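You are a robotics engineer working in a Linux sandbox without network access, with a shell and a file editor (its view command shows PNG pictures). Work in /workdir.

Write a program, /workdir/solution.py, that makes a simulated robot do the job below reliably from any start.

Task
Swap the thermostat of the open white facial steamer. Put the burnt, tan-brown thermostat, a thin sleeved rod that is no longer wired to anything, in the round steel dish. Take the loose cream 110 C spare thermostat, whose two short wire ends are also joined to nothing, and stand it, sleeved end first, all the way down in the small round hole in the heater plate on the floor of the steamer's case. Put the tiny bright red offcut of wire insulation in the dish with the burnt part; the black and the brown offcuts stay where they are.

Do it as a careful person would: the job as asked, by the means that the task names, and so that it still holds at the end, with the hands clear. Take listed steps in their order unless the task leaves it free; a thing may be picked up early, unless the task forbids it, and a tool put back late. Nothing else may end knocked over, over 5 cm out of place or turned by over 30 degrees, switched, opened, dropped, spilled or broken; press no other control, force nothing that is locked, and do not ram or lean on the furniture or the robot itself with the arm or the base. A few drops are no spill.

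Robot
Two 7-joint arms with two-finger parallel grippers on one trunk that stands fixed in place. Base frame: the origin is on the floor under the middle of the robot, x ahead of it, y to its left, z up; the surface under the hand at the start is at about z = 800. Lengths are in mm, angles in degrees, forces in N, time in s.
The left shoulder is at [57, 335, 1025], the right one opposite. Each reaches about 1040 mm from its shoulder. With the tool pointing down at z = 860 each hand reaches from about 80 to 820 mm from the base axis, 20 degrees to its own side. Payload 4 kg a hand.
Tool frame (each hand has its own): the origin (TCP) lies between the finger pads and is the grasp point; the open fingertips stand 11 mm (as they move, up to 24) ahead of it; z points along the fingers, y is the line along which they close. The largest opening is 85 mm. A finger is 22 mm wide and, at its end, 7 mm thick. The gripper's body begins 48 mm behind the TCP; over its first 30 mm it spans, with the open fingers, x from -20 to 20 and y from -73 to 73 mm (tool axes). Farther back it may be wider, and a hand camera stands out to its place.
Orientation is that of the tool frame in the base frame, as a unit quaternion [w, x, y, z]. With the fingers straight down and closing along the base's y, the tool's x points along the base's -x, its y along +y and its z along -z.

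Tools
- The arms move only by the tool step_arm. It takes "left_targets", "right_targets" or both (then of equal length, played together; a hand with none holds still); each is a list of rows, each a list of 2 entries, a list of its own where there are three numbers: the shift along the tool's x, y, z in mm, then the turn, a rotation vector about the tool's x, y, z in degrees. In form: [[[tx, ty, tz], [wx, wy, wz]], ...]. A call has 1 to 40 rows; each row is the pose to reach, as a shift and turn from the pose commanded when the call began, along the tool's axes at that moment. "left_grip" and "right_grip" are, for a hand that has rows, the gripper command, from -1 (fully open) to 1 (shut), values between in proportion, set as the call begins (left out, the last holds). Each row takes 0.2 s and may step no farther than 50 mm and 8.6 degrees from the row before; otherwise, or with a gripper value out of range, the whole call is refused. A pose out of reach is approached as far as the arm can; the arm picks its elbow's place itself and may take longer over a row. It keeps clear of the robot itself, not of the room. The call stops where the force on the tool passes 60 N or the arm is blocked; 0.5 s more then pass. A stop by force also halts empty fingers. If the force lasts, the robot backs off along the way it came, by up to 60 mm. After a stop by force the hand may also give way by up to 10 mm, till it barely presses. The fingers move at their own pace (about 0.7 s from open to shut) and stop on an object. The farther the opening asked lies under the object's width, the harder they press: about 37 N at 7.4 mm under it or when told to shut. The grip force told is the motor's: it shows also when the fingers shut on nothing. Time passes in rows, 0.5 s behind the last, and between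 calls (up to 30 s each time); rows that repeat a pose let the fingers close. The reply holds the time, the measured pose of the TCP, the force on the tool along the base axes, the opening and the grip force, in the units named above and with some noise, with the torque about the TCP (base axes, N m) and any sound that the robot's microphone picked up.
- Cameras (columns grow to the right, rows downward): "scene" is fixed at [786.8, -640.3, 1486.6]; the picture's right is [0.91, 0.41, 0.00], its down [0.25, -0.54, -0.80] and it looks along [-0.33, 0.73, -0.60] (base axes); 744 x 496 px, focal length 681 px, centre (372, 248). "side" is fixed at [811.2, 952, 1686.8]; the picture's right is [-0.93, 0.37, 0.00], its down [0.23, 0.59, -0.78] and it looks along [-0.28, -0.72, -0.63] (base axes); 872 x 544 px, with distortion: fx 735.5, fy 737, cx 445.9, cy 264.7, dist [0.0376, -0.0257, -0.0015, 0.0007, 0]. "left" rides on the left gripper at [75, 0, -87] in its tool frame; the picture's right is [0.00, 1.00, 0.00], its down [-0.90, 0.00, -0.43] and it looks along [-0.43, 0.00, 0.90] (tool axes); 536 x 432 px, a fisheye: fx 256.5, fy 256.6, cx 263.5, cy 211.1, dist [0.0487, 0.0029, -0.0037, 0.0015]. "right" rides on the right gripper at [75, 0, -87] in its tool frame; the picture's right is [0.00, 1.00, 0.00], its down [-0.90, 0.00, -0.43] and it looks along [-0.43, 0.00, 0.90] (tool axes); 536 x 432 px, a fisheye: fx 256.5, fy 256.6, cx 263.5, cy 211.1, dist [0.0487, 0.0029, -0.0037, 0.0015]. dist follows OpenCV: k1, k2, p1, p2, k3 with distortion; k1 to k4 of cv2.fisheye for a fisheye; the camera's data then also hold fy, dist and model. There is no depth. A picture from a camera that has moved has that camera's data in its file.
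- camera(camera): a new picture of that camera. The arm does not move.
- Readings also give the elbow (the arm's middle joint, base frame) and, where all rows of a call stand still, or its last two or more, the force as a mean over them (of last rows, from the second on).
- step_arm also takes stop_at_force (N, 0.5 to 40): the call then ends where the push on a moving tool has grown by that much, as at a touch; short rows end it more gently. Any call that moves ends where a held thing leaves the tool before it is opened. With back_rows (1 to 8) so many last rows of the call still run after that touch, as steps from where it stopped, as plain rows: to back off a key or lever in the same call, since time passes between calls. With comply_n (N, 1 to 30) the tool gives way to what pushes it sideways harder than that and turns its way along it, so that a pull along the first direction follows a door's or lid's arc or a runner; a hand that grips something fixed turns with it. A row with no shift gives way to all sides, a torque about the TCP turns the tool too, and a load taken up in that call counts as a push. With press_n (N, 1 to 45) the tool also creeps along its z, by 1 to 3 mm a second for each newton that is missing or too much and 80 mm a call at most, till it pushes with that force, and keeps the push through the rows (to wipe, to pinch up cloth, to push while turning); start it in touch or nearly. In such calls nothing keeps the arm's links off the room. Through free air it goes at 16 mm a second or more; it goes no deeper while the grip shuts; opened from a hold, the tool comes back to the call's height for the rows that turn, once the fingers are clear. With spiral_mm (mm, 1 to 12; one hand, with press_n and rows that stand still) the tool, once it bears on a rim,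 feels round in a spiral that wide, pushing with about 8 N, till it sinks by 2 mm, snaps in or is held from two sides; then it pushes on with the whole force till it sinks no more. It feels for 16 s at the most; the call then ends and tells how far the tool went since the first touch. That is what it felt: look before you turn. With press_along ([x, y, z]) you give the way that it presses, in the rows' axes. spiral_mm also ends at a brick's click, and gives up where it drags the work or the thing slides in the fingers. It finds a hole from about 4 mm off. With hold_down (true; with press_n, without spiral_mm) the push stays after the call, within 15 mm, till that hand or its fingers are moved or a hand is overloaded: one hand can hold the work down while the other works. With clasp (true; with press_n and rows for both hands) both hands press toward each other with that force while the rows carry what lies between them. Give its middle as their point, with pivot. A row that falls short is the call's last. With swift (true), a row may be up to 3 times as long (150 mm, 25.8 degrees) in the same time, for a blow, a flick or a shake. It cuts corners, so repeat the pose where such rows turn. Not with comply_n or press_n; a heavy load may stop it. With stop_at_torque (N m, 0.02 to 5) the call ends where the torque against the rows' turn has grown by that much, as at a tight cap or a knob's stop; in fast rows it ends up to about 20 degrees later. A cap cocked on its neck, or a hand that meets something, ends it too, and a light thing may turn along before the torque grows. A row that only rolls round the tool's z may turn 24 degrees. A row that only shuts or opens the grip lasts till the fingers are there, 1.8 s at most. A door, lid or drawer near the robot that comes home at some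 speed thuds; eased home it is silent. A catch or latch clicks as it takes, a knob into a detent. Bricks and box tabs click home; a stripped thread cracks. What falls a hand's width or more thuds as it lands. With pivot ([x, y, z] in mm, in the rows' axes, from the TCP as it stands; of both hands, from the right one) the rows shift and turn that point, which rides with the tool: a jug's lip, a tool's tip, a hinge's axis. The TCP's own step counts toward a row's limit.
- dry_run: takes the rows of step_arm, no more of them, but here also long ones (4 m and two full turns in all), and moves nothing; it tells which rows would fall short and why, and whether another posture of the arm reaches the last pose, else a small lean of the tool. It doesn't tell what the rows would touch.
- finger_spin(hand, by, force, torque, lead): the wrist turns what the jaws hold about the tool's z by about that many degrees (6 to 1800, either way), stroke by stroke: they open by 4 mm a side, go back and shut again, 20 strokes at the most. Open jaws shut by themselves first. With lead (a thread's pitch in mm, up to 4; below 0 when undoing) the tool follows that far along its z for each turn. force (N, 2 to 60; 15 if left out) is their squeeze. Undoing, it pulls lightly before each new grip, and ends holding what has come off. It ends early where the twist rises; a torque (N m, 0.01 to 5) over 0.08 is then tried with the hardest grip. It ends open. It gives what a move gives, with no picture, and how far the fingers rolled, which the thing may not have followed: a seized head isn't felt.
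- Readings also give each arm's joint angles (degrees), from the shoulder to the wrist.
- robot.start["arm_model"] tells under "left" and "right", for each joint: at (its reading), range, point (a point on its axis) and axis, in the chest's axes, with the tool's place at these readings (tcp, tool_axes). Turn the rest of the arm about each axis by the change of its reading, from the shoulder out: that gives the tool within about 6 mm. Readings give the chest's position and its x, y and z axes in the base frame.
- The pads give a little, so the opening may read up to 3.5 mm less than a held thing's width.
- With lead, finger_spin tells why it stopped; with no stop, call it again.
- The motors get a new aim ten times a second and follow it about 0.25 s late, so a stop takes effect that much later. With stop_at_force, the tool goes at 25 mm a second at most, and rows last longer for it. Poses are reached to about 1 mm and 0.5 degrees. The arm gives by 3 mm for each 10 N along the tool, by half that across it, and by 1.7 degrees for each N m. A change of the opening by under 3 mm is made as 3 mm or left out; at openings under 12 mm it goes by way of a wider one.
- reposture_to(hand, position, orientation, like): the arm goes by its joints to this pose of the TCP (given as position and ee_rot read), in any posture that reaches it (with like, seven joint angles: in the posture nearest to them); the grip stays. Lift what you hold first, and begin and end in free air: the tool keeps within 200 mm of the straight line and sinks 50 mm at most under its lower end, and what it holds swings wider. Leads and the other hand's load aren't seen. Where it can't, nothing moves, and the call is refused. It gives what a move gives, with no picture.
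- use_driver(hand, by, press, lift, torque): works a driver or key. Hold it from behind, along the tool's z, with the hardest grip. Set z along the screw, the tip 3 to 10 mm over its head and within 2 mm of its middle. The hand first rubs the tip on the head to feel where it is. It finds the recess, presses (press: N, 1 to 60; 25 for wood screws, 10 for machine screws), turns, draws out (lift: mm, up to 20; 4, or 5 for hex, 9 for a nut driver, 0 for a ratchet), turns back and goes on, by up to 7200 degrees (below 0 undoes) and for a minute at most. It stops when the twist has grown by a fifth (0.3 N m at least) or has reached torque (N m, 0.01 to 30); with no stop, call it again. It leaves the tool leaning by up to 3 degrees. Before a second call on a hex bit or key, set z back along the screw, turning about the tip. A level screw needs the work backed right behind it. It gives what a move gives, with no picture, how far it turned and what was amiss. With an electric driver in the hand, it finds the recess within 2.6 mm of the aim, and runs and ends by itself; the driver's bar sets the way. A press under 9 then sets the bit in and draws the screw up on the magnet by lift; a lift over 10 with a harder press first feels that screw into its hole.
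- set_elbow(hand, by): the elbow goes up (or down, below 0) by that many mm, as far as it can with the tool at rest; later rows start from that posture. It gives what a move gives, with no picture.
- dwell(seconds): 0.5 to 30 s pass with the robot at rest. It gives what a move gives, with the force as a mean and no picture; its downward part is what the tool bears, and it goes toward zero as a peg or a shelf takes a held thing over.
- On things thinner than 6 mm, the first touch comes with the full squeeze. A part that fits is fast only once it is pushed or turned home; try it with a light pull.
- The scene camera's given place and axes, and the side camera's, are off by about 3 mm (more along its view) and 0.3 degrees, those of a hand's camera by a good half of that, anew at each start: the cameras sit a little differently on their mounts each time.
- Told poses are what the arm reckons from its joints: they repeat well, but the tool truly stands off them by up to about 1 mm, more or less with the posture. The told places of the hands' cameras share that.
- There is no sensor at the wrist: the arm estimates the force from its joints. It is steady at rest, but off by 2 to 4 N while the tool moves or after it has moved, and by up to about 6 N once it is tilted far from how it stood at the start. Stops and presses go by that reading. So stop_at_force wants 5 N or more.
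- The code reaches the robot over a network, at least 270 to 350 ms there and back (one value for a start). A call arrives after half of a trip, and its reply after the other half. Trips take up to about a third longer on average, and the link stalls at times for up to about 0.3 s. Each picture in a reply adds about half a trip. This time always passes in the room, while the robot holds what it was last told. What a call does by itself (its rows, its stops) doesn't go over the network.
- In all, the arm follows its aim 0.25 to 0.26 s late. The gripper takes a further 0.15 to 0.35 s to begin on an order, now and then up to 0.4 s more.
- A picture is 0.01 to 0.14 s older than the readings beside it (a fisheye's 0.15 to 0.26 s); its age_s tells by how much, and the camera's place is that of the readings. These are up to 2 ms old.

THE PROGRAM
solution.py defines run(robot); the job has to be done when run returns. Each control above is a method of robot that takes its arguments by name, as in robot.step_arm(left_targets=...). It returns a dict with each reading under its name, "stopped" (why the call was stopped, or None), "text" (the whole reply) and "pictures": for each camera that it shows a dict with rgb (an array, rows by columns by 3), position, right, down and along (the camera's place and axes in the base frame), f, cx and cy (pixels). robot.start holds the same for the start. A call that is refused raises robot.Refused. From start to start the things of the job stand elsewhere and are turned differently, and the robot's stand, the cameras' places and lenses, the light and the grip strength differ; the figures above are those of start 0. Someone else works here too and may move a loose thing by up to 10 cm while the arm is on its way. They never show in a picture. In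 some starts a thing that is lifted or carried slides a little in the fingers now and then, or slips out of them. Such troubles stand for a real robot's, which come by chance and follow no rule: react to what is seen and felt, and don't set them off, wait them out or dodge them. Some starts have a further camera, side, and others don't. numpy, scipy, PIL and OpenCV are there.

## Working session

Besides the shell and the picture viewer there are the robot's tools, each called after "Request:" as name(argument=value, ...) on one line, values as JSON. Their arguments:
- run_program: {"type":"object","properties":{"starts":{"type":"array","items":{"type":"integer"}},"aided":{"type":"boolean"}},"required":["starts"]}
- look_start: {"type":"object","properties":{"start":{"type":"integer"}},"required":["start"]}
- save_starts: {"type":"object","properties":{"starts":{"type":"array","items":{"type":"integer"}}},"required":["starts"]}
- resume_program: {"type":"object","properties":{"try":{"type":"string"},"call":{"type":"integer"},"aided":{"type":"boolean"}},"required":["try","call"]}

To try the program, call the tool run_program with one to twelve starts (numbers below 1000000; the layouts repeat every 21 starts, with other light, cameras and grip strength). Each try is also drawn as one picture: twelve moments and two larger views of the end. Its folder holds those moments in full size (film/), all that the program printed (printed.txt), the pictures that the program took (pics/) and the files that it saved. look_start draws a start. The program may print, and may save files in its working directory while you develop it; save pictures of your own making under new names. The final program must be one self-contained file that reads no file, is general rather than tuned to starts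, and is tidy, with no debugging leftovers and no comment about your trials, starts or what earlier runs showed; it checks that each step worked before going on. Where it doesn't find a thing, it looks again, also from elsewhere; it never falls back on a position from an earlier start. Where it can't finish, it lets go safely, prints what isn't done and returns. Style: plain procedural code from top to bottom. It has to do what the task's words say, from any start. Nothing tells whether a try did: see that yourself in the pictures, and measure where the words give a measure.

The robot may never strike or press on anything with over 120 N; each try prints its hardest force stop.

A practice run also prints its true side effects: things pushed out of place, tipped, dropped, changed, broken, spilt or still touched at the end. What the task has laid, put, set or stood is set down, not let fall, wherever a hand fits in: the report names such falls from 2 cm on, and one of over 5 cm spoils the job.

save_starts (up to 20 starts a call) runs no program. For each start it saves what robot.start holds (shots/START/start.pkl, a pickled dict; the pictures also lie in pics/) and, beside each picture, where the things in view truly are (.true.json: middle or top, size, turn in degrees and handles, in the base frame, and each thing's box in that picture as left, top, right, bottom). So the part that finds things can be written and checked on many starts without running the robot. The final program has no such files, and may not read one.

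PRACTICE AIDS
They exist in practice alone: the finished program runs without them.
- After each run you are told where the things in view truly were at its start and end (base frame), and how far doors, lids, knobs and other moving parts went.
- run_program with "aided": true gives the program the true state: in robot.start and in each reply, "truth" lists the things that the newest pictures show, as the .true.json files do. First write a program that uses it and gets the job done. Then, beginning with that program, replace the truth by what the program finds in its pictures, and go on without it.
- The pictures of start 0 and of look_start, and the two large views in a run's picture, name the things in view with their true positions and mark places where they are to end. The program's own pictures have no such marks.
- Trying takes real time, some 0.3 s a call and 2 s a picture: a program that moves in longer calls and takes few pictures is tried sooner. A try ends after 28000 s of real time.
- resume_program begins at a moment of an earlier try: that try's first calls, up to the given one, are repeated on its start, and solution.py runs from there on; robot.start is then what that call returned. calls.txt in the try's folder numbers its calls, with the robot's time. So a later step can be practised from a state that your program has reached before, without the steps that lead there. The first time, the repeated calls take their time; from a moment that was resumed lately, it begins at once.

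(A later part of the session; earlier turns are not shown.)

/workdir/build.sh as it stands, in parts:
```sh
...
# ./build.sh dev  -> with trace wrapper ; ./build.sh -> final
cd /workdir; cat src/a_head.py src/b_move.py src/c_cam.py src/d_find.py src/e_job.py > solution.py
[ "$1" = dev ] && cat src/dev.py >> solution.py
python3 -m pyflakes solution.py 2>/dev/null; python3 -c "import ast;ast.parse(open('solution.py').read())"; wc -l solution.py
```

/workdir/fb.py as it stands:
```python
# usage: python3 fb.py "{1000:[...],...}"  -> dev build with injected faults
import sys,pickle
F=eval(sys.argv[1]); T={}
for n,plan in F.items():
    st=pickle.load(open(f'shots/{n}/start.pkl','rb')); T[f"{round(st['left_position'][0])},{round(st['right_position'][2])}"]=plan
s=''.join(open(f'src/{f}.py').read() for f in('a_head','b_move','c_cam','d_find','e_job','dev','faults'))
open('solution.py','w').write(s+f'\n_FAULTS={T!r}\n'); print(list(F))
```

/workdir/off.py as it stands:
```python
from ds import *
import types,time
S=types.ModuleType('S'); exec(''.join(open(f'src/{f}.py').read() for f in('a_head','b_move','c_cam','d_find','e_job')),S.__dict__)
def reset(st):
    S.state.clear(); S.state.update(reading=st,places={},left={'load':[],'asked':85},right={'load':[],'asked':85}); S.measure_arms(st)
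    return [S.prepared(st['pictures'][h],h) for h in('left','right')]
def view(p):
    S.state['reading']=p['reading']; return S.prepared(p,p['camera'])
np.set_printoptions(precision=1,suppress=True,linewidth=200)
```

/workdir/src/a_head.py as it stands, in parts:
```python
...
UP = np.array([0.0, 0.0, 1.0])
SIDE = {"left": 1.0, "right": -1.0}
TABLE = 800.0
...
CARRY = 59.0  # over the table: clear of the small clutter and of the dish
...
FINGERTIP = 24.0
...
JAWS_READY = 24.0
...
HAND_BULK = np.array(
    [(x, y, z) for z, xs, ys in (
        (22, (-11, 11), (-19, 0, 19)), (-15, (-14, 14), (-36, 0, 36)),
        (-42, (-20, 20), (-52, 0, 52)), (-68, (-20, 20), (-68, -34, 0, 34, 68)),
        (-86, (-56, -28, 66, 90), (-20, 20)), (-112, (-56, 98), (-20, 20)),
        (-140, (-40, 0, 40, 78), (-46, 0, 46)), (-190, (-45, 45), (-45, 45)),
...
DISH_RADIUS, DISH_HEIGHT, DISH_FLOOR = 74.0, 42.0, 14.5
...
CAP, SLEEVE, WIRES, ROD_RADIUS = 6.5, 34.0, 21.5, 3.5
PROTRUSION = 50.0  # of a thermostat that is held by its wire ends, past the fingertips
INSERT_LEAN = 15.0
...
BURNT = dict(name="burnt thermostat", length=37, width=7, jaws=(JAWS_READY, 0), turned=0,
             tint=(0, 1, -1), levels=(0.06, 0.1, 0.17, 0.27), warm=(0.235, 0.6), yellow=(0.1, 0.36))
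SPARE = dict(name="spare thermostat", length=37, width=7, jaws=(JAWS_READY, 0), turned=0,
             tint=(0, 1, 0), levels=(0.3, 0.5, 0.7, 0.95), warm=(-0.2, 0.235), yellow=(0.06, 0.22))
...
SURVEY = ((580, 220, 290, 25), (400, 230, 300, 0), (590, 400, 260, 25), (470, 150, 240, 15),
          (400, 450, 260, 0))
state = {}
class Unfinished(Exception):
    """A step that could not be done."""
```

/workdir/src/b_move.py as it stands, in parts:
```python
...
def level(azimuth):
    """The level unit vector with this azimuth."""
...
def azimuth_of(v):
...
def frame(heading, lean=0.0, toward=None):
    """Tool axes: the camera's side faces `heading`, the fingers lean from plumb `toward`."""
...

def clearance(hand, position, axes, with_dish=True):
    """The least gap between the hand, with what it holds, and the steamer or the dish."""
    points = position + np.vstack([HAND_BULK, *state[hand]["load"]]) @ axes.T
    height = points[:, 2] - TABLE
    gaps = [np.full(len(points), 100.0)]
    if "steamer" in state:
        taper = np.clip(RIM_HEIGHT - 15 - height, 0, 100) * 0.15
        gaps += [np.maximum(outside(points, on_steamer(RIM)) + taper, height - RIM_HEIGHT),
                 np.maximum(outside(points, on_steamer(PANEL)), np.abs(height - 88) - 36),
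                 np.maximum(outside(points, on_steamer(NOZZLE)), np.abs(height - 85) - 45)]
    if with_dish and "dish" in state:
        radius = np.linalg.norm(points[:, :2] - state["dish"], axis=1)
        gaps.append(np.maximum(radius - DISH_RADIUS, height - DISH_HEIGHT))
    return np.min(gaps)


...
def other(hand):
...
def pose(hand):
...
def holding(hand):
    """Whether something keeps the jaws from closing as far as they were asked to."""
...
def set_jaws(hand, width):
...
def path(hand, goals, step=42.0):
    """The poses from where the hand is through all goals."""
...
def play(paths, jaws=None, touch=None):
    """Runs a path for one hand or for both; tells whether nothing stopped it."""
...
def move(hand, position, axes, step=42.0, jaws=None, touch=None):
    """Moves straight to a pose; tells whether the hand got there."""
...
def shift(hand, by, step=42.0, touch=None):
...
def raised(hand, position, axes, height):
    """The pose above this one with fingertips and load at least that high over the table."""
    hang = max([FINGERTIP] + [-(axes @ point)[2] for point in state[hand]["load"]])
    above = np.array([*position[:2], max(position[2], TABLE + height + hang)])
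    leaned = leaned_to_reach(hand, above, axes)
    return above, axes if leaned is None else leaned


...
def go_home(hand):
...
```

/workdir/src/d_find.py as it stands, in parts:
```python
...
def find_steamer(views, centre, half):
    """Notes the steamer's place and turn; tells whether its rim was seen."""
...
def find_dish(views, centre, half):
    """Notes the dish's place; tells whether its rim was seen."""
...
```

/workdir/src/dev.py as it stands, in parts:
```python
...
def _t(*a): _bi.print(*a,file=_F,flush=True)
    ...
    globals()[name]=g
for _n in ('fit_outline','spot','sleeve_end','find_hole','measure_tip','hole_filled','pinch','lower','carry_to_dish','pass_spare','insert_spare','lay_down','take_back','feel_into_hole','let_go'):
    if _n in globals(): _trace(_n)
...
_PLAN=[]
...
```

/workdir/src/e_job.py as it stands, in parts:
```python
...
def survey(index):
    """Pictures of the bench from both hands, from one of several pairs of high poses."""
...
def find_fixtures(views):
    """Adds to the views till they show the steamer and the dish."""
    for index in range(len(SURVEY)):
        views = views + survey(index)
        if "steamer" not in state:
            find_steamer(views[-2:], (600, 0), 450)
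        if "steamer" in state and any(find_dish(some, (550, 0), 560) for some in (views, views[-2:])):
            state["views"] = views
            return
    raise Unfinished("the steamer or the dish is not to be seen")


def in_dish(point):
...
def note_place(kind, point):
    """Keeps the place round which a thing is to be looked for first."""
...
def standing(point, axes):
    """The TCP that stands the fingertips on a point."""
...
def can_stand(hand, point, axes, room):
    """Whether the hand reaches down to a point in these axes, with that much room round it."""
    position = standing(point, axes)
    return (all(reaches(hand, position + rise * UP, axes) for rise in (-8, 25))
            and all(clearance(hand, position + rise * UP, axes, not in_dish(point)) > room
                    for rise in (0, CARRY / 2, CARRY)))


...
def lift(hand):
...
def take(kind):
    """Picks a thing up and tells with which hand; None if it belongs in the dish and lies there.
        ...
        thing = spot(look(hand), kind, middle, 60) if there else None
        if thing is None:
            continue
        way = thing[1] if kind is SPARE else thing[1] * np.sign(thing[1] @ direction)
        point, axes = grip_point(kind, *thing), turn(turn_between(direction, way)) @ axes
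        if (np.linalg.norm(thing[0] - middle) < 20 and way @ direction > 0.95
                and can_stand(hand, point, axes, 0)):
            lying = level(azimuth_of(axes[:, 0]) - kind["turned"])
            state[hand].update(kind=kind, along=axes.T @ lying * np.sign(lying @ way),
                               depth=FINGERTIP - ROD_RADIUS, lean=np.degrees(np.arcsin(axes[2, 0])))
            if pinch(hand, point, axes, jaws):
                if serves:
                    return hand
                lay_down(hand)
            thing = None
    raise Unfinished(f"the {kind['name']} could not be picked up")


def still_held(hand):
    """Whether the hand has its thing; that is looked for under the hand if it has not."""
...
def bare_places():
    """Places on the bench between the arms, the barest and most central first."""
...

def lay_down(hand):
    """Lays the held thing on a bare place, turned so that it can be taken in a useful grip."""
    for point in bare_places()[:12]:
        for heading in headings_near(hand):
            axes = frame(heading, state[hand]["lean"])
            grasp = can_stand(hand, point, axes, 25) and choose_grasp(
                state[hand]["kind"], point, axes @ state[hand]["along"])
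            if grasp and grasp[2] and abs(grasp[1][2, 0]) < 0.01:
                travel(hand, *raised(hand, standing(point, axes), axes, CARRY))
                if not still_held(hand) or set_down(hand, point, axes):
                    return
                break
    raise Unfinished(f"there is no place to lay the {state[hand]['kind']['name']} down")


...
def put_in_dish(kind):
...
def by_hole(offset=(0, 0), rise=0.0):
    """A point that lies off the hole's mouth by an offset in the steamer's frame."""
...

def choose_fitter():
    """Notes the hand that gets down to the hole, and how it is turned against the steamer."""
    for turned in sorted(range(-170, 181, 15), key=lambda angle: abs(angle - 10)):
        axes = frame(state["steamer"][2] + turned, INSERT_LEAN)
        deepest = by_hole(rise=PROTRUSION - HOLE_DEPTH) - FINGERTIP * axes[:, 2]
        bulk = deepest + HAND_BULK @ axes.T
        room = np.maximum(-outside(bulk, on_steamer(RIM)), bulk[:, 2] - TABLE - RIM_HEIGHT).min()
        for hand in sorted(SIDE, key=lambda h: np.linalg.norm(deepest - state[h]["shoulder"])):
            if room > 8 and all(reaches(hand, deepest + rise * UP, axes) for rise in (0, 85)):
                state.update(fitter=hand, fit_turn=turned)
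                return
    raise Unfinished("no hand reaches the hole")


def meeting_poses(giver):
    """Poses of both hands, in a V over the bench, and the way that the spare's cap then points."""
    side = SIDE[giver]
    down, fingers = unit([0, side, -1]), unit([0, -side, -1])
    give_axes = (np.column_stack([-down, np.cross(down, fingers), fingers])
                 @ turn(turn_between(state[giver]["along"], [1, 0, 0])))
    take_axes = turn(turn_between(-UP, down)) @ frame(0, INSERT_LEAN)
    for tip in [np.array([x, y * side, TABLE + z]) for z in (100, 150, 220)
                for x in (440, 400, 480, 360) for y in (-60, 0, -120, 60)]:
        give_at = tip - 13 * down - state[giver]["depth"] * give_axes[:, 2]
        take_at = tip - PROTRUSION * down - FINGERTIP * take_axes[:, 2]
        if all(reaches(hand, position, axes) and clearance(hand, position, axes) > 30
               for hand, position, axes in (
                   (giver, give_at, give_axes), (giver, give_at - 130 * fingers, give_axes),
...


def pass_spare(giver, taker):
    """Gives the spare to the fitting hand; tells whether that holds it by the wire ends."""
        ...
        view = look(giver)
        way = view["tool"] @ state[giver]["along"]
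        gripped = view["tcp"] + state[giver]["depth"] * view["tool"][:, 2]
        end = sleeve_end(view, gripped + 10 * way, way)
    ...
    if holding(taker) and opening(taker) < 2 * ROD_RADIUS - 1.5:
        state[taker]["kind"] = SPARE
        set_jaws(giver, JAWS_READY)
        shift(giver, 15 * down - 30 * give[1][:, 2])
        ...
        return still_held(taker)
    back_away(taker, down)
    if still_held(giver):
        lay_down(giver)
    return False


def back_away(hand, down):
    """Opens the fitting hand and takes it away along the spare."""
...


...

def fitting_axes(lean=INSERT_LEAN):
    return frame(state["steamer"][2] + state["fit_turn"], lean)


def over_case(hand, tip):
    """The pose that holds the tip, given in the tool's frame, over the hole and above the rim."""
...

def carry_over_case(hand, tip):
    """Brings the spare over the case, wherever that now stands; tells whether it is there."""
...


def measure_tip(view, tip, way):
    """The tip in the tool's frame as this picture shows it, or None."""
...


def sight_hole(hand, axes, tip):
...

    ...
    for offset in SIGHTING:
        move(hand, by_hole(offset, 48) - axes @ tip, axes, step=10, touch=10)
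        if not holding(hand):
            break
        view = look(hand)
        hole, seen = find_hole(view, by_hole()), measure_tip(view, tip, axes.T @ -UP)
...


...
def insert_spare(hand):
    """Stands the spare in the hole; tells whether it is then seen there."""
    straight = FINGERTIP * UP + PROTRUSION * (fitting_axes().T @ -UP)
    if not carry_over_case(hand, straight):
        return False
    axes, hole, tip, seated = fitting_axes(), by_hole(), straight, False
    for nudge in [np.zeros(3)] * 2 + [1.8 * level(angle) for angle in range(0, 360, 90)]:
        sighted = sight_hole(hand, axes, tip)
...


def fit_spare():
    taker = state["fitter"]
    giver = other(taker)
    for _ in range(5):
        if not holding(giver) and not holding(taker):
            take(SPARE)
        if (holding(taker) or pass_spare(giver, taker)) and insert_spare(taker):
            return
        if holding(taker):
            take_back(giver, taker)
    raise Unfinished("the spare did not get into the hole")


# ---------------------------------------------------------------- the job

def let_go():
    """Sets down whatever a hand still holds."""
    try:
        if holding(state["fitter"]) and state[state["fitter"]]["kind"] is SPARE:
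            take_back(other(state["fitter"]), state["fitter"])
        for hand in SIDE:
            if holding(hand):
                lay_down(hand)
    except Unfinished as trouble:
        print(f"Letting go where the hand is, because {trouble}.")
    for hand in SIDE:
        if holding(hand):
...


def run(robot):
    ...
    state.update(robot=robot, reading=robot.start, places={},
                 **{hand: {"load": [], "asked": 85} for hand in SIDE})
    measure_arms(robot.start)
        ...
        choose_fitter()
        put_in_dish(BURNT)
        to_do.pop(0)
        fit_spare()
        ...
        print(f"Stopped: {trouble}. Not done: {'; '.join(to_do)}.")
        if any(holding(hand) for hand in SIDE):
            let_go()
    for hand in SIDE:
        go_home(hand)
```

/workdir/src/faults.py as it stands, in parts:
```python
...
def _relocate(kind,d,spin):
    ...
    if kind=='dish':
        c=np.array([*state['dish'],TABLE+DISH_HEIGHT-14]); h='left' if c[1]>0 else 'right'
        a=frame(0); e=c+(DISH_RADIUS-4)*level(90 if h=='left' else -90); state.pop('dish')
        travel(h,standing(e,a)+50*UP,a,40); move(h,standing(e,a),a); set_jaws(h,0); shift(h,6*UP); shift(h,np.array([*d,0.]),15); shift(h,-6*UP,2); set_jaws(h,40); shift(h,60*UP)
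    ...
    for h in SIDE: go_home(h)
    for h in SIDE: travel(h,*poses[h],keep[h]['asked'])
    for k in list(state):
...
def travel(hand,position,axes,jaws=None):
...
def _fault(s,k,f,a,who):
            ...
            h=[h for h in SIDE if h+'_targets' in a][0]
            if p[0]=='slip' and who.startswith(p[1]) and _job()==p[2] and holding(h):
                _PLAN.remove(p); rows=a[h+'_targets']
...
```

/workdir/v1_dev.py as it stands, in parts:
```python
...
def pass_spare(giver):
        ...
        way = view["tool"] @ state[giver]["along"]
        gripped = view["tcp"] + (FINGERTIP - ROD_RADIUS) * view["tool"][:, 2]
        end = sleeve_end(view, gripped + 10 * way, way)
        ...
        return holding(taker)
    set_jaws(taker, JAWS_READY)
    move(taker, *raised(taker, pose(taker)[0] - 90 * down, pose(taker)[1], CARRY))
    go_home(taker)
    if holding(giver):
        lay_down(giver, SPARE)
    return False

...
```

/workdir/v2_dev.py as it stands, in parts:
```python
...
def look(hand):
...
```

```bash
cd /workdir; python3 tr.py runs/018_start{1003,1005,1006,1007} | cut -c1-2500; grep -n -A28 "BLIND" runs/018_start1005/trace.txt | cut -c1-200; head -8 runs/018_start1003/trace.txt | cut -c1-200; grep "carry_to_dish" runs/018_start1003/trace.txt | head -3
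```

```text
== runs/018_start1003
PLAN [('slip','travel<carry_to_dish','b',0.3),('slip','travel<carry_to_dish','o',0.5)] | SURVEY | f0.76 | f0.82 | f-0.0 | burnt@730,218(-1.0,0.0) | burnt@727,218(-1.0,0.0) | pinch left = True | {l:[-7.9,-0.0,20.6] -90.0 90} | f0.71 | burnt@333,385(-1.0,0.0) | carry_to_dish left = True | f-0.0 | spare@430,-175(-0.0,-1.0) | spare@428,-173(0.0,-1.0) | pinch left = True | {l:[16.5,0.2,21.4] 0.0 45} | pass_spare left right = True | {r:[-4.3,-0.1,42.3] 10.0 0} | f0.39 | {r:[-4.6,0.3,41.0] 9.0 0} | tip[-12.9,2.0,72.3] | {r:[-4.0,-0.0,41.4] 9.0 0} | tip[-13.2,2.0,72.2] | feel_into_hole right = 33.98 | hole_filled = True | insert_spare right = True | f0.14 | offcut@449,-52(-1.0,0.0) | offcut@448,-52(-1.0,0.0) | pinch left = True | {l:[-14.6,9.2,64.0] -90.0 90} | {l:[-0.7,0.1,23.0] -90.0 90} | f0.75 | offcut@330,347(-1.0,0.0) | carry_to_dish left = True | f0.92 | burnt@335,386(-1.0,-0.0)
== runs/018_start1005
PLAN [('blind',)] | SURVEY | f0.77 | f0.83 | f0.12 | burnt@732,222(-1.0,0.0) | burnt@727,222(-1.0,0.0) | pinch left = True | {l:[-8.9,0.7,20.5] -90.0 90} | f0.65 | burnt@328,-18(-1.0,0.0) | carry_to_dish left = True | f0.92 | spare@429,-172(0.0,-1.0) | spare@432,-173(0.0,-1.0) | pinch left = True | {l:[17.4,0.1,20.4] 0.0 45} | pass_spare left right = True | {r:[-5.8,1.1,41.4] 10.0 0} | f0.45 | {r:[-5.9,0.2,41.0] 11.0 0} | tip[-14.4,1.3,71.9] | {r:[-5.4,0.8,41.3] 11.0 0} | tip[-14.6,1.5,71.8] | BLIND injected | insert_spare right = False | take_back left right = None | {r:[15.9,0.3,37.2] 10.0 57} | f0.45 | {r:[19.6,0.1,32.5] 10.0 70} | find_hole = None | tip[-5.0,3.2,74.4] | {r:[20.0,0.2,32.8] 11.0 71} | tip[-9.6,3.5,73.2] | {r:[20.9,0.5,30.0] 10.0 78} | tip[-5.9,3.5,74.2] | {r:[21.6,1.1,29.2] 10.0 81} | tip[-8.4,3.5,73.5] | insert_spare right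 = False | take_back left right = None | {r:[21.7,1.0,28.7] 8.0 81} | f0.43 | {r:[21.2,0.8,28.8] 10.0 81} | find_hole = None | tip[-3.8,3.5,74.8] | {r:[21.8,0.1,28.2] 9.0 81} | tip[-8.6,3.5,73.5] | {r:[21.7,1.1,28.5] 11.0 81} | tip[-3.0,3.5,75.0] | {r:[21.0,0.6,28.3] 9.0 81} | find_hole = None | tip[-10.0,3.3,73.1] | insert_spare right = False | take_back left right = None | {r:[20.8,0.3,28.9] 11.0 79} | f0.44 | {r:[21.2,0.2,28.6] 10.0 80} | find_hole = None | tip[-4.3,3.5,74.6] | {r:[21.4,1.0,29.1] 11.0 80} | tip[-8.6,3.5,73.5] | {r:[21.3,0.4,29.6] 10.0 81} | tip[-4.7,3.5,74.5] | {r:[21.6,0.9,29.1] 11.0 81} | find_hole = None | tip[-9.8,3.3,73.1] | insert_spare right = False | take_back left right = None | {r:[21.2,0.1,29.6] 8.0 79} | f0.44 | {r:[21.0,0.5,29.7] 10.0 80} | find_hole = None | tip[-5.2,3.2,74.4] | {r:[21.3,0.8,29.4] 11.0 80} | find_hole = None | tip[-5.7,3.3,74.2] | {r:[21.2,0.1,29.0] 11.0 80} | tip[-4.5,3.5,74.6] | {r:[21.2,0.9,29.2] 10.0 80} | tip[-9.8,3.3,73.1] | insert_spare right = False | take_back left right = None | take_back left right = None
== runs/018_start1006
PLAN [('move','take','b','b',(60,-50),70),('move','take','s','s',(-40,-80),150),('move','take','o','o',(45,20),-80)] | SURVEY | f0.78 | f0.78 | f-0.01 | burnt@780,170(-1.0,0.0) | f0.0 | burnt@780,170(-1.0,0.0) | f0.04 | burnt@781,170(-1.0,0.0) | burnt@777,171(-1.0,-0.0) | pinch left = True | RELOCATE impossible | RELOCATED | burnt@781,171(-1.0,0.0) | pinch left = True | {l:[-8.3,-0.1,21.7] -91.0 90} | f0.67 | burnt@363,161(-1.0,0.0) | carry_to_dish left = True | f0.52 | spare@481,-222(0.0,-1.0) | f0.51 | spare@481,-222(-0.0,-1.0) | f0.52 | spare@481,-222(0.0,-1.0) | spare@480,-223(0.0,-1.0) | pinch left = True | RELOCATED | spot spare = None | f0.53 | spare@443,-296(0.5,0.9) | spare@442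,-296(0.5,0.9) | pinch left = True | {l:[19.8,0.6,18.4] 0.0 45} | pass_spare left right = True | {r:[-5.9,0.4,42.6] 10.0 0} | f0.39 | {r:[-5.5,-0.0,43.0] 10.0 0} | tip[-13.4,0.5,72.2] | {r:[-6.2,-0.0,42.8] 10.0 0} | tip[-13.4,0.5,72.2] | feel_into_hole right = 31.88 | hole_filled = True | insert_spare right = True | f0.73 | offcut@500,-99(-1.0,-0.0) | f0.73 | offcut@500,-99(-1.0,0.0) | f0.72 | offcut@500,-99(-1.0,0.0) | offcut@499,-100(-1.0,0.0) | pinch right = True | RELOCATED | offcut@545,-79(-0.2,1.0) | offcut@545,-82(-0.2,1.0) | pinch left = True | {l:[6.5,-0.6,23.8] -170.0 90} | f0.72 | offcut@354,118(-0.2,1.0) | carry_to_dish left = True | f0.78 | burnt@364,161(-1.0,0.0)
== runs/018_start1007
PLAN [('move','carry_to_dish','b','dish',(30,-80),0)] | SURVEY | f0.74 | f0.8 | f-0.0 | burnt@779,220(-1.0,0.0) | burnt@778,220(-1.0,-0.0) | pinch left = True | TRUTH moved steel parts dish [322.0, 322.0, 821.0] [320.0, 321.0, 821.0] | TRUTH moved steel parts dish [320.0, 321.0, 821.0] [320.0, 320.0, 823.0] | TRUTH moved steel parts dish [320.0, 320.0, 823.0] [349.0, 242.0, 823.0] | TRUTH moved steel parts dish [349.0, 242.0, 823.0] [350.0, 240.0, 821.0] | RELOCATED | carry_to_dish left = False | f0.95 | spot burnt = None | f-0.0 | burnt@756,231(-1.0,0.0) | burnt@755,231(-1.0,0.0) | pinch left = True | {l:[-9.7,0.7,20.7] -91.0 90} | f0.81 | burnt@350,261(-1.0,0.0) | carry_to_dish left = True | f0.16 | spare@483,-172(0.0,-1.0) | spare@481,-173(0.0,-1.0) | pinch left = True | {l:[17.1,1.0,21.0] -1.0 45} | pass_spare left right = True | {r:[-5.9,-0.3,41.3] 10.0 1} | f0.46 | {r:[-6.0,-0.5,41.7] 10.0 0} | tip[-10.3,1.0,73.0] | {r:[-6.3,-0.1,41.5] 10.0 1} | tip[-10.5,1.0,72.9] | feel_into_hole right = 33.18 | hole_filled = True | insert_spare right = True | f0.68 | offcut@502,-49(-1.0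,-0.0) | offcut@500,-48(-1.0,-0.0) | pinch right = True | {r:[-3.9,-0.4,21.9] -90.0 90} | f0.78 | offcut@352,221(-1.0,-0.0) | carry_to_dish right = True | f0.96 | burnt@349,260(-1.0,0.0)
76:    > BLIND injected
77-[47] t=104.6 move<insert_spare<fit_spare R[676.4, -36.6, 1040.9] o=1.2 Fz=-0.1 
78-    > insert_spare right = False
79-[48] t=107.6 travel<travel<take_back R[434.2, -51.6, 951.2] o=1.2 Fz=-0.2 
80-[49] t=112.2 take_back<fit_spare L[440.2, 91.0, 1007.6] o=85.2 Fz=-0.2 
81-[50] t=113.8 move<take_back<fit_spare L[440.3, 28.1, 945.9] o=85.2 Fz=-0.2 
82-[51] t=116.7 move<take_back<fit_spare L[439.9, 0.1, 917.7] o=85.2 Fz=2.2 
83-[52] t=118.5 set_jaws<take_back<fit_spare L[440.3, -0.8, 917.6] o=0.0 Fz=0.6 
84-[53] t=120.3 set_jaws<take_back<fit_spare L[440.4, -0.8, 917.6] o=60.0 Fz=0.4 
85-[54] t=124.9 go_home<take_back<fit_spare L[471.3, 500.5, 1059.6] o=60.0 Fz=-0.6 
86-    > take_back left right = None
87-[55] t=128.4 travel<travel<carry_over_case R[676.5, -37.3, 1039.9] o=1.2 Fz=-0.9 
88-[56] cam#12 right look<carry_over_case<insert_spare
89-    TRUTH in right spare thermostat [15.9, 0.3, 37.2] 10.0 57
90-    > fit_outline = ([780.1, 3.0, 194.8],0.45)
91-[57] t=132.8 move<sight_hole<sight_hole R[667.7, -33.0, 982.9] o=1.2 Fz=-0.6 ['TOUCH']
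92-[58] cam#13 right look<sight_hole<sight_hole
93-    TRUTH in right spare thermostat [19.6, 0.1, 32.5] 10.0 70
94-    > find_hole = None
95-    > measure_tip = [-5.0, 3.2, 74.4]
96-[59] t=134.8 move<sight_hole<sight_hole R[672.2, -27.9, 978.1] o=1.2 Fz=6.1 
97-[60] cam#14 right look<sight_hole<sight_hole
98-    TRUTH in right spare thermostat [20.0, 0.2, 32.8] 11.0 71
99-    > find_hole = [673.6, -41.1, 852.0]
100-    > measure_tip = [-9.6, 3.5, 73.2]
101-[61] t=136.6 move<sight_hole<sight_hole R[666.2, -28.7, 975.3] o=1.2 Fz=6.3 
102-[62] cam#15 right look<sight_hole<sight_hole
103-    TRUTH in right spare thermostat [20.9, 0.5, 30.0] 10.0 78
104-    > find_hole = [673.1, -40.9, 852.0]
    > PLAN [('slip', 'travel<carry_to_dish', 'b', 0.3), ('slip', 'travel<carry_to_dish', 'o', 0.5)]
[1] t=8.8 reposture<unwind L[579.8, 219.8, 1090.4] o=85.2 Fz=2.0 
[2] t=18.2 reposture<unwind R[579.9, -220.1, 1090.5] o=85.2 Fz=0.4 
[3] t=19.4 survey<find_fixtures L[579.8, 219.9, 1090.3] o=85.2 Fz=1.1 R[579.9, -219.8, 1090.0] o=85.2 Fz=-0.1 
[4] cam#0 left look<survey<find_fixtures
[5] cam#1 right look<survey<find_fixtures
    > fit_outline = ([643.9, -57.3, -0.5],0.76)
    > fit_outline = ([331.1, 370.4, 2.4],0.82)
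    > PLAN [('slip', 'travel<carry_to_dish', 'b', 0.3), ('slip', 'travel<carry_to_dish', 'o', 0.5)]
[14] t=39.2 travel<travel<carry_to_dish L[305.9, 389.9, 883.6] o=6.5 Fz=1.9 
[15] cam#4 left look<carry_to_dish<put_in_dish
```

View /workdir/runs/018_start1005/film.png

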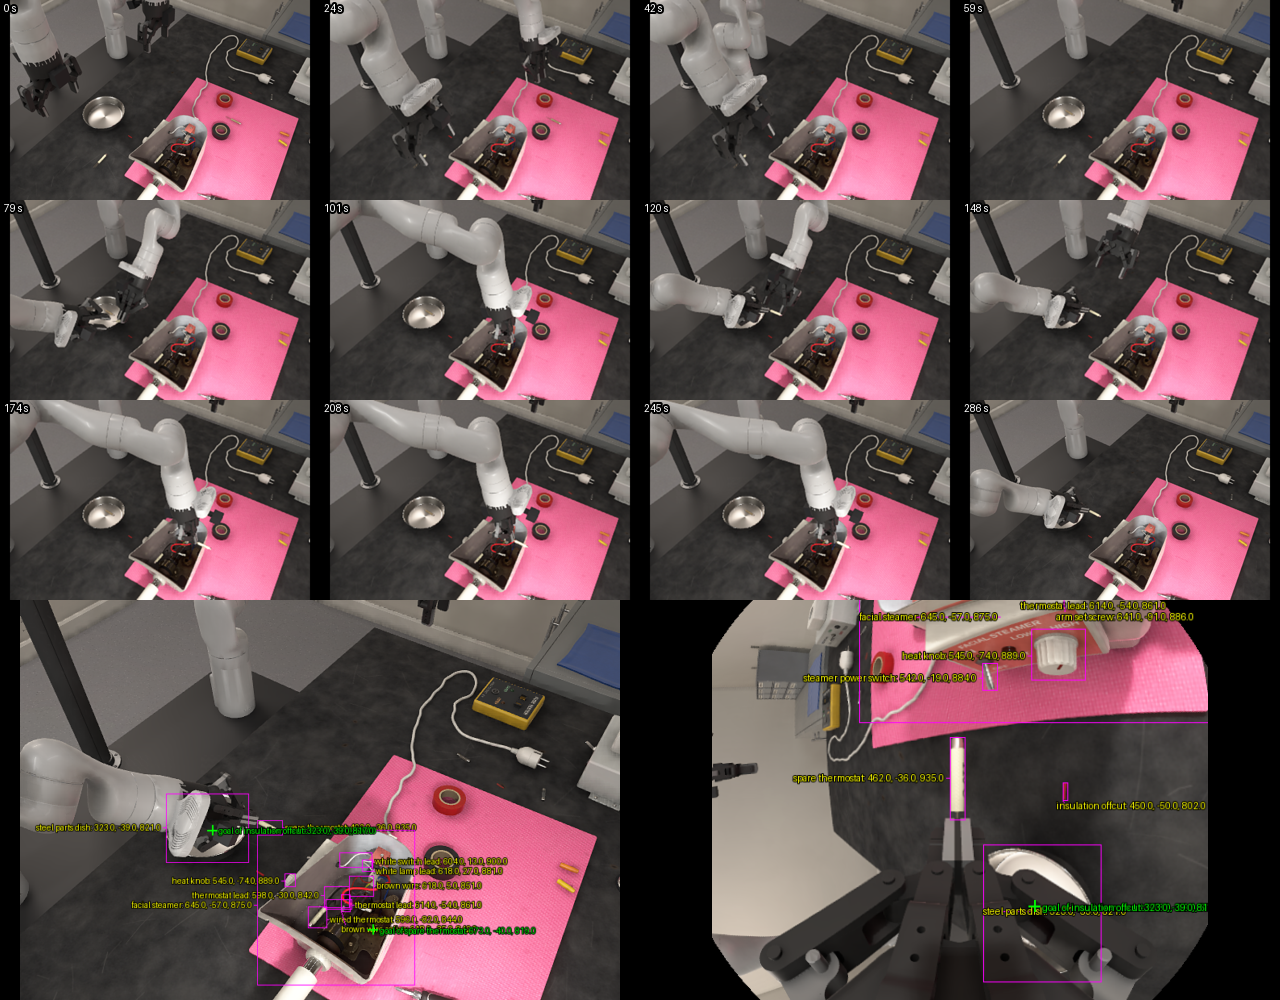

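```bash
cd /workdir && python3 - <<'E'
def sub(f,a,b):
    s=open(f).read(); assert s.count(a)==1,(f,a,s.count(a)); open(f,'w').write(s.replace(a,b))
def cut(f,a,b,new):
    s=open(f).read(); i=s.index(a); j=s.index(b,i); open(f,'w').write(s[:i]+new+s[j:])
B,E='src/b_move.py','src/e_job.py'
sub(B,'''def clearance(hand, position, axes, with_dish=True):''','''def hanging(hand):
    """The points, in the tool's frame, at which the held thing sticks out past the fingers."""
    return state[hand]["hanging"] if holding(hand) else []


def clearance(hand, position, axes, with_dish=True):''')
sub(B,'np.vstack([HAND_BULK, *state[hand]["load"]])','np.vstack([HAND_BULK, *hanging(hand)])')
sub(B,'for point in state[hand]["load"]])','for point in hanging(hand)])')
sub(E,'{"load": [], "asked": 85}','{"asked": 85, "hanging": []}')
sub(E,'''    """Adds to the views till they show the steamer and the dish."""
    for index in range(len(SURVEY)):
        views = views + survey(index)
        if "steamer" not in state:
            find_steamer(views[-2:], (600, 0), 450)
        if "steamer" in state and any(find_dish(some, (550, 0), 560) for some in (views, views[-2:])):
''','''    """Adds to the views till they show the steamer and the dish."""
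    steamer_seen = False
    for index in range(len(SURVEY)):
        views = views + survey(index)
        steamer_seen = steamer_seen or find_steamer(views[-2:], (600, 0), 450)
        if steamer_seen and any(find_dish(some, (550, 0), 560) for some in (views, views[-2:])):
''')
sub(E,'''            state[hand].update(kind=kind, along=axes.T @ lying * np.sign(lying @ way),
                               depth=FINGERTIP - ROD_RADIUS, lean=np.degrees(np.arcsin(axes[2, 0])))
''','''            state[hand].update(kind=kind, along=axes.T @ lying * np.sign(lying @ way), hanging=[],
                               lean=np.degrees(np.arcsin(axes[2, 0])))
''')
sub(E,'''def lay_down(hand):''','''def swing_flat(hand, point, axes):
    """Stands a hanging spare on its cap and arcs the fingers down to the point, so that it lies."""
    for side in (1, -1):
        to_cap = side * (PROTRUSION + 6) * level(azimuth_of(axes[:, 0]))
        arc = [(standing(point + (PROTRUSION - 6) * np.cos(angle) * UP
                         + (1 - np.sin(angle)) * to_cap, axes), axes)
               for angle in np.radians(range(0, 90, 8))]
        if move(hand, arc[0][0] + 15 * UP, axes) and play({hand: path(hand, arc, 5)}, touch=18):
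            return
        lift(hand)


def lay_down(hand):''')
sub(E,'''                travel(hand, *raised(hand, standing(point, axes), axes, CARRY))
                if not still_held(hand) or''','''                travel(hand, *raised(hand, standing(point, axes), axes, CARRY))
                if hanging(hand):
                    swing_flat(hand, point, axes)
                if not still_held(hand) or''')
sub(E,'''            and all(clearance(hand, position + rise * UP, axes, not in_dish(point)) > room''','''            and all(clearance(hand, position + rise * UP, axes, not in_dish(point)) > room''')
sub(E,'''give_at = tip - 13 * down - state[giver]["depth"] * give_axes[:, 2]''','''give_at = tip - 13 * down - (FINGERTIP - ROD_RADIUS) * give_axes[:, 2]''')
sub(E,'''view["tcp"] + state[giver]["depth"] * view["tool"][:, 2]''','''view["tcp"] + (FINGERTIP - ROD_RADIUS) * view["tool"][:, 2]''')
sub(E,'''        state[taker]["kind"] = SPARE
''','''        tip = FINGERTIP * UP + PROTRUSION * (take_axes.T @ down)
        state[taker].update(kind=SPARE, along=level(180), hanging=[tip], lean=INSERT_LEAN)
''')
sub(E,'''    back_away(taker, down)
    if still_held(giver):
        lay_down(giver)
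    return False
''','''    set_jaws(taker, JAWS_READY)
    shift(taker, -90 * down)
    go_home(taker)
    note_place(SPARE, pose(giver)[0])
    return False
''')
cut(E,'def back_away','def fitting_axes','')
cut(E,'def carry_over_case','def measure_tip','')
sub(E,'''    straight = FINGERTIP * UP + PROTRUSION * (fitting_axes().T @ -UP)
    if not carry_over_case(hand, straight):
        return False
    axes, hole, tip, seated = fitting_axes(), by_hole(), straight, False
''','''    straight = state[hand]["hanging"][0]
    there = travel(hand, *over_case(hand, straight))
    if not (still_held(hand) and there):
        return False
    axes, hole, tip, seated = fitting_axes(), by_hole(), straight, False
''')
sub(E,'''        move(hand, by_hole(offset, 48) - axes @ tip, axes, step=10, touch=10)
        if not holding(hand):
            break
        view''','''        there = move(hand, by_hole(offset, 48) - axes @ tip, axes, step=10, touch=10)
        if not (there and holding(hand)):
            break
        view''')
cut(E,'def fit_spare','def run','''def fit_spare():
    for _ in range(5):
        choose_fitter()
        giver = take(SPARE)
        if pass_spare(giver, other(giver)) and insert_spare(other(giver)):
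            return
        for hand in SIDE:
            if holding(hand):
                lay_down(hand)
        find_fixtures([])
    raise Unfinished("the spare did not get into the hole")


# ---------------------------------------------------------------- the job

def let_go(hand):
    """Sets down what the hand still holds: on a bare place, or else straight below it."""
    try:
        lay_down(hand)
    except Unfinished:
        shift(hand, (TABLE - pose(hand)[0][2]) * UP, step=3, touch=6)
        set_jaws(hand, JAWS_READY)
        lift(hand)


''')
sub(E,'''        choose_fitter()
        put_in_dish(BURNT)
''','''        put_in_dish(BURNT)
''')
sub(E,'''        if any(holding(hand) for hand in SIDE):
            let_go()
    for hand in SIDE:
        go_home(hand)''','''    for hand in SIDE:
        if holding(hand):
            let_go(hand)
        go_home(hand)''')
sub('src/faults.py',"who.startswith(p[1]) and","p[1] in who and")
sub('src/faults.py',"h='left' if c[1]>0 else 'right'\n        a=frame(0); e=c+(DISH_RADIUS-4)*level(90 if h=='left' else -90); state.pop('dish')","h='right'; go_home('left')\n        a=frame(0); e=c+(DISH_RADIUS-4)*level(-90); state.pop('dish')")
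sub('src/faults.py',"travel(h,*poses[h],keep[h]['asked'])","travel(h,*poses[h],keep[h]['asked'])")
sub('src/dev.py',"'take_back',","'swing_flat',")
sub('off.py',"left={'load':[],'asked':85},right={'load':[],'asked':85}","left={'hanging':[],'asked':85},right={'hanging':[],'asked':85}")
E
cat >> src/faults.py <<'E'
_ins=insert_spare
def insert_spare(hand):
    for p in _PLAN:
        if p[0]=='knock':   # swing the hanging spare by dragging it on the bench
            _PLAN.remove(p); pt=bare_places()[0]; a=frame(0,INSERT_LEAN); travel(hand,*raised(hand,standing(pt,a),a,CARRY))
            arc=[(standing(pt+44*np.cos(t)*UP-p[1]*56*np.sin(t)*level(0),a),a) for t in np.radians(range(0,p[2]+1,8))]
            move(hand,arc[0][0]+15*UP,a); play({hand:path(hand,arc,5)},touch=18); lift(hand); look(hand); _t('    > KNOCK injected'); break
    return _ins(hand)
E
python3 fb.py "{1003:[('slip','travel<carry_to_dish','b',.3),('slip','travel<carry_to_dish','o',.5)],1018:[('slip','travel<pass_spare','s',.5),('knock',1,32)],1004:[('slip','travel<insert_spare','s',.2),('knock',-1,24)],1005:[('blind',)],1006:[('move','carry_to_dish','b','dish',(30,-80),0),('move','take','o','o',(60,0),0)]}"
```

```text
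[1003, 1018, 1004, 1005, 1006]
```

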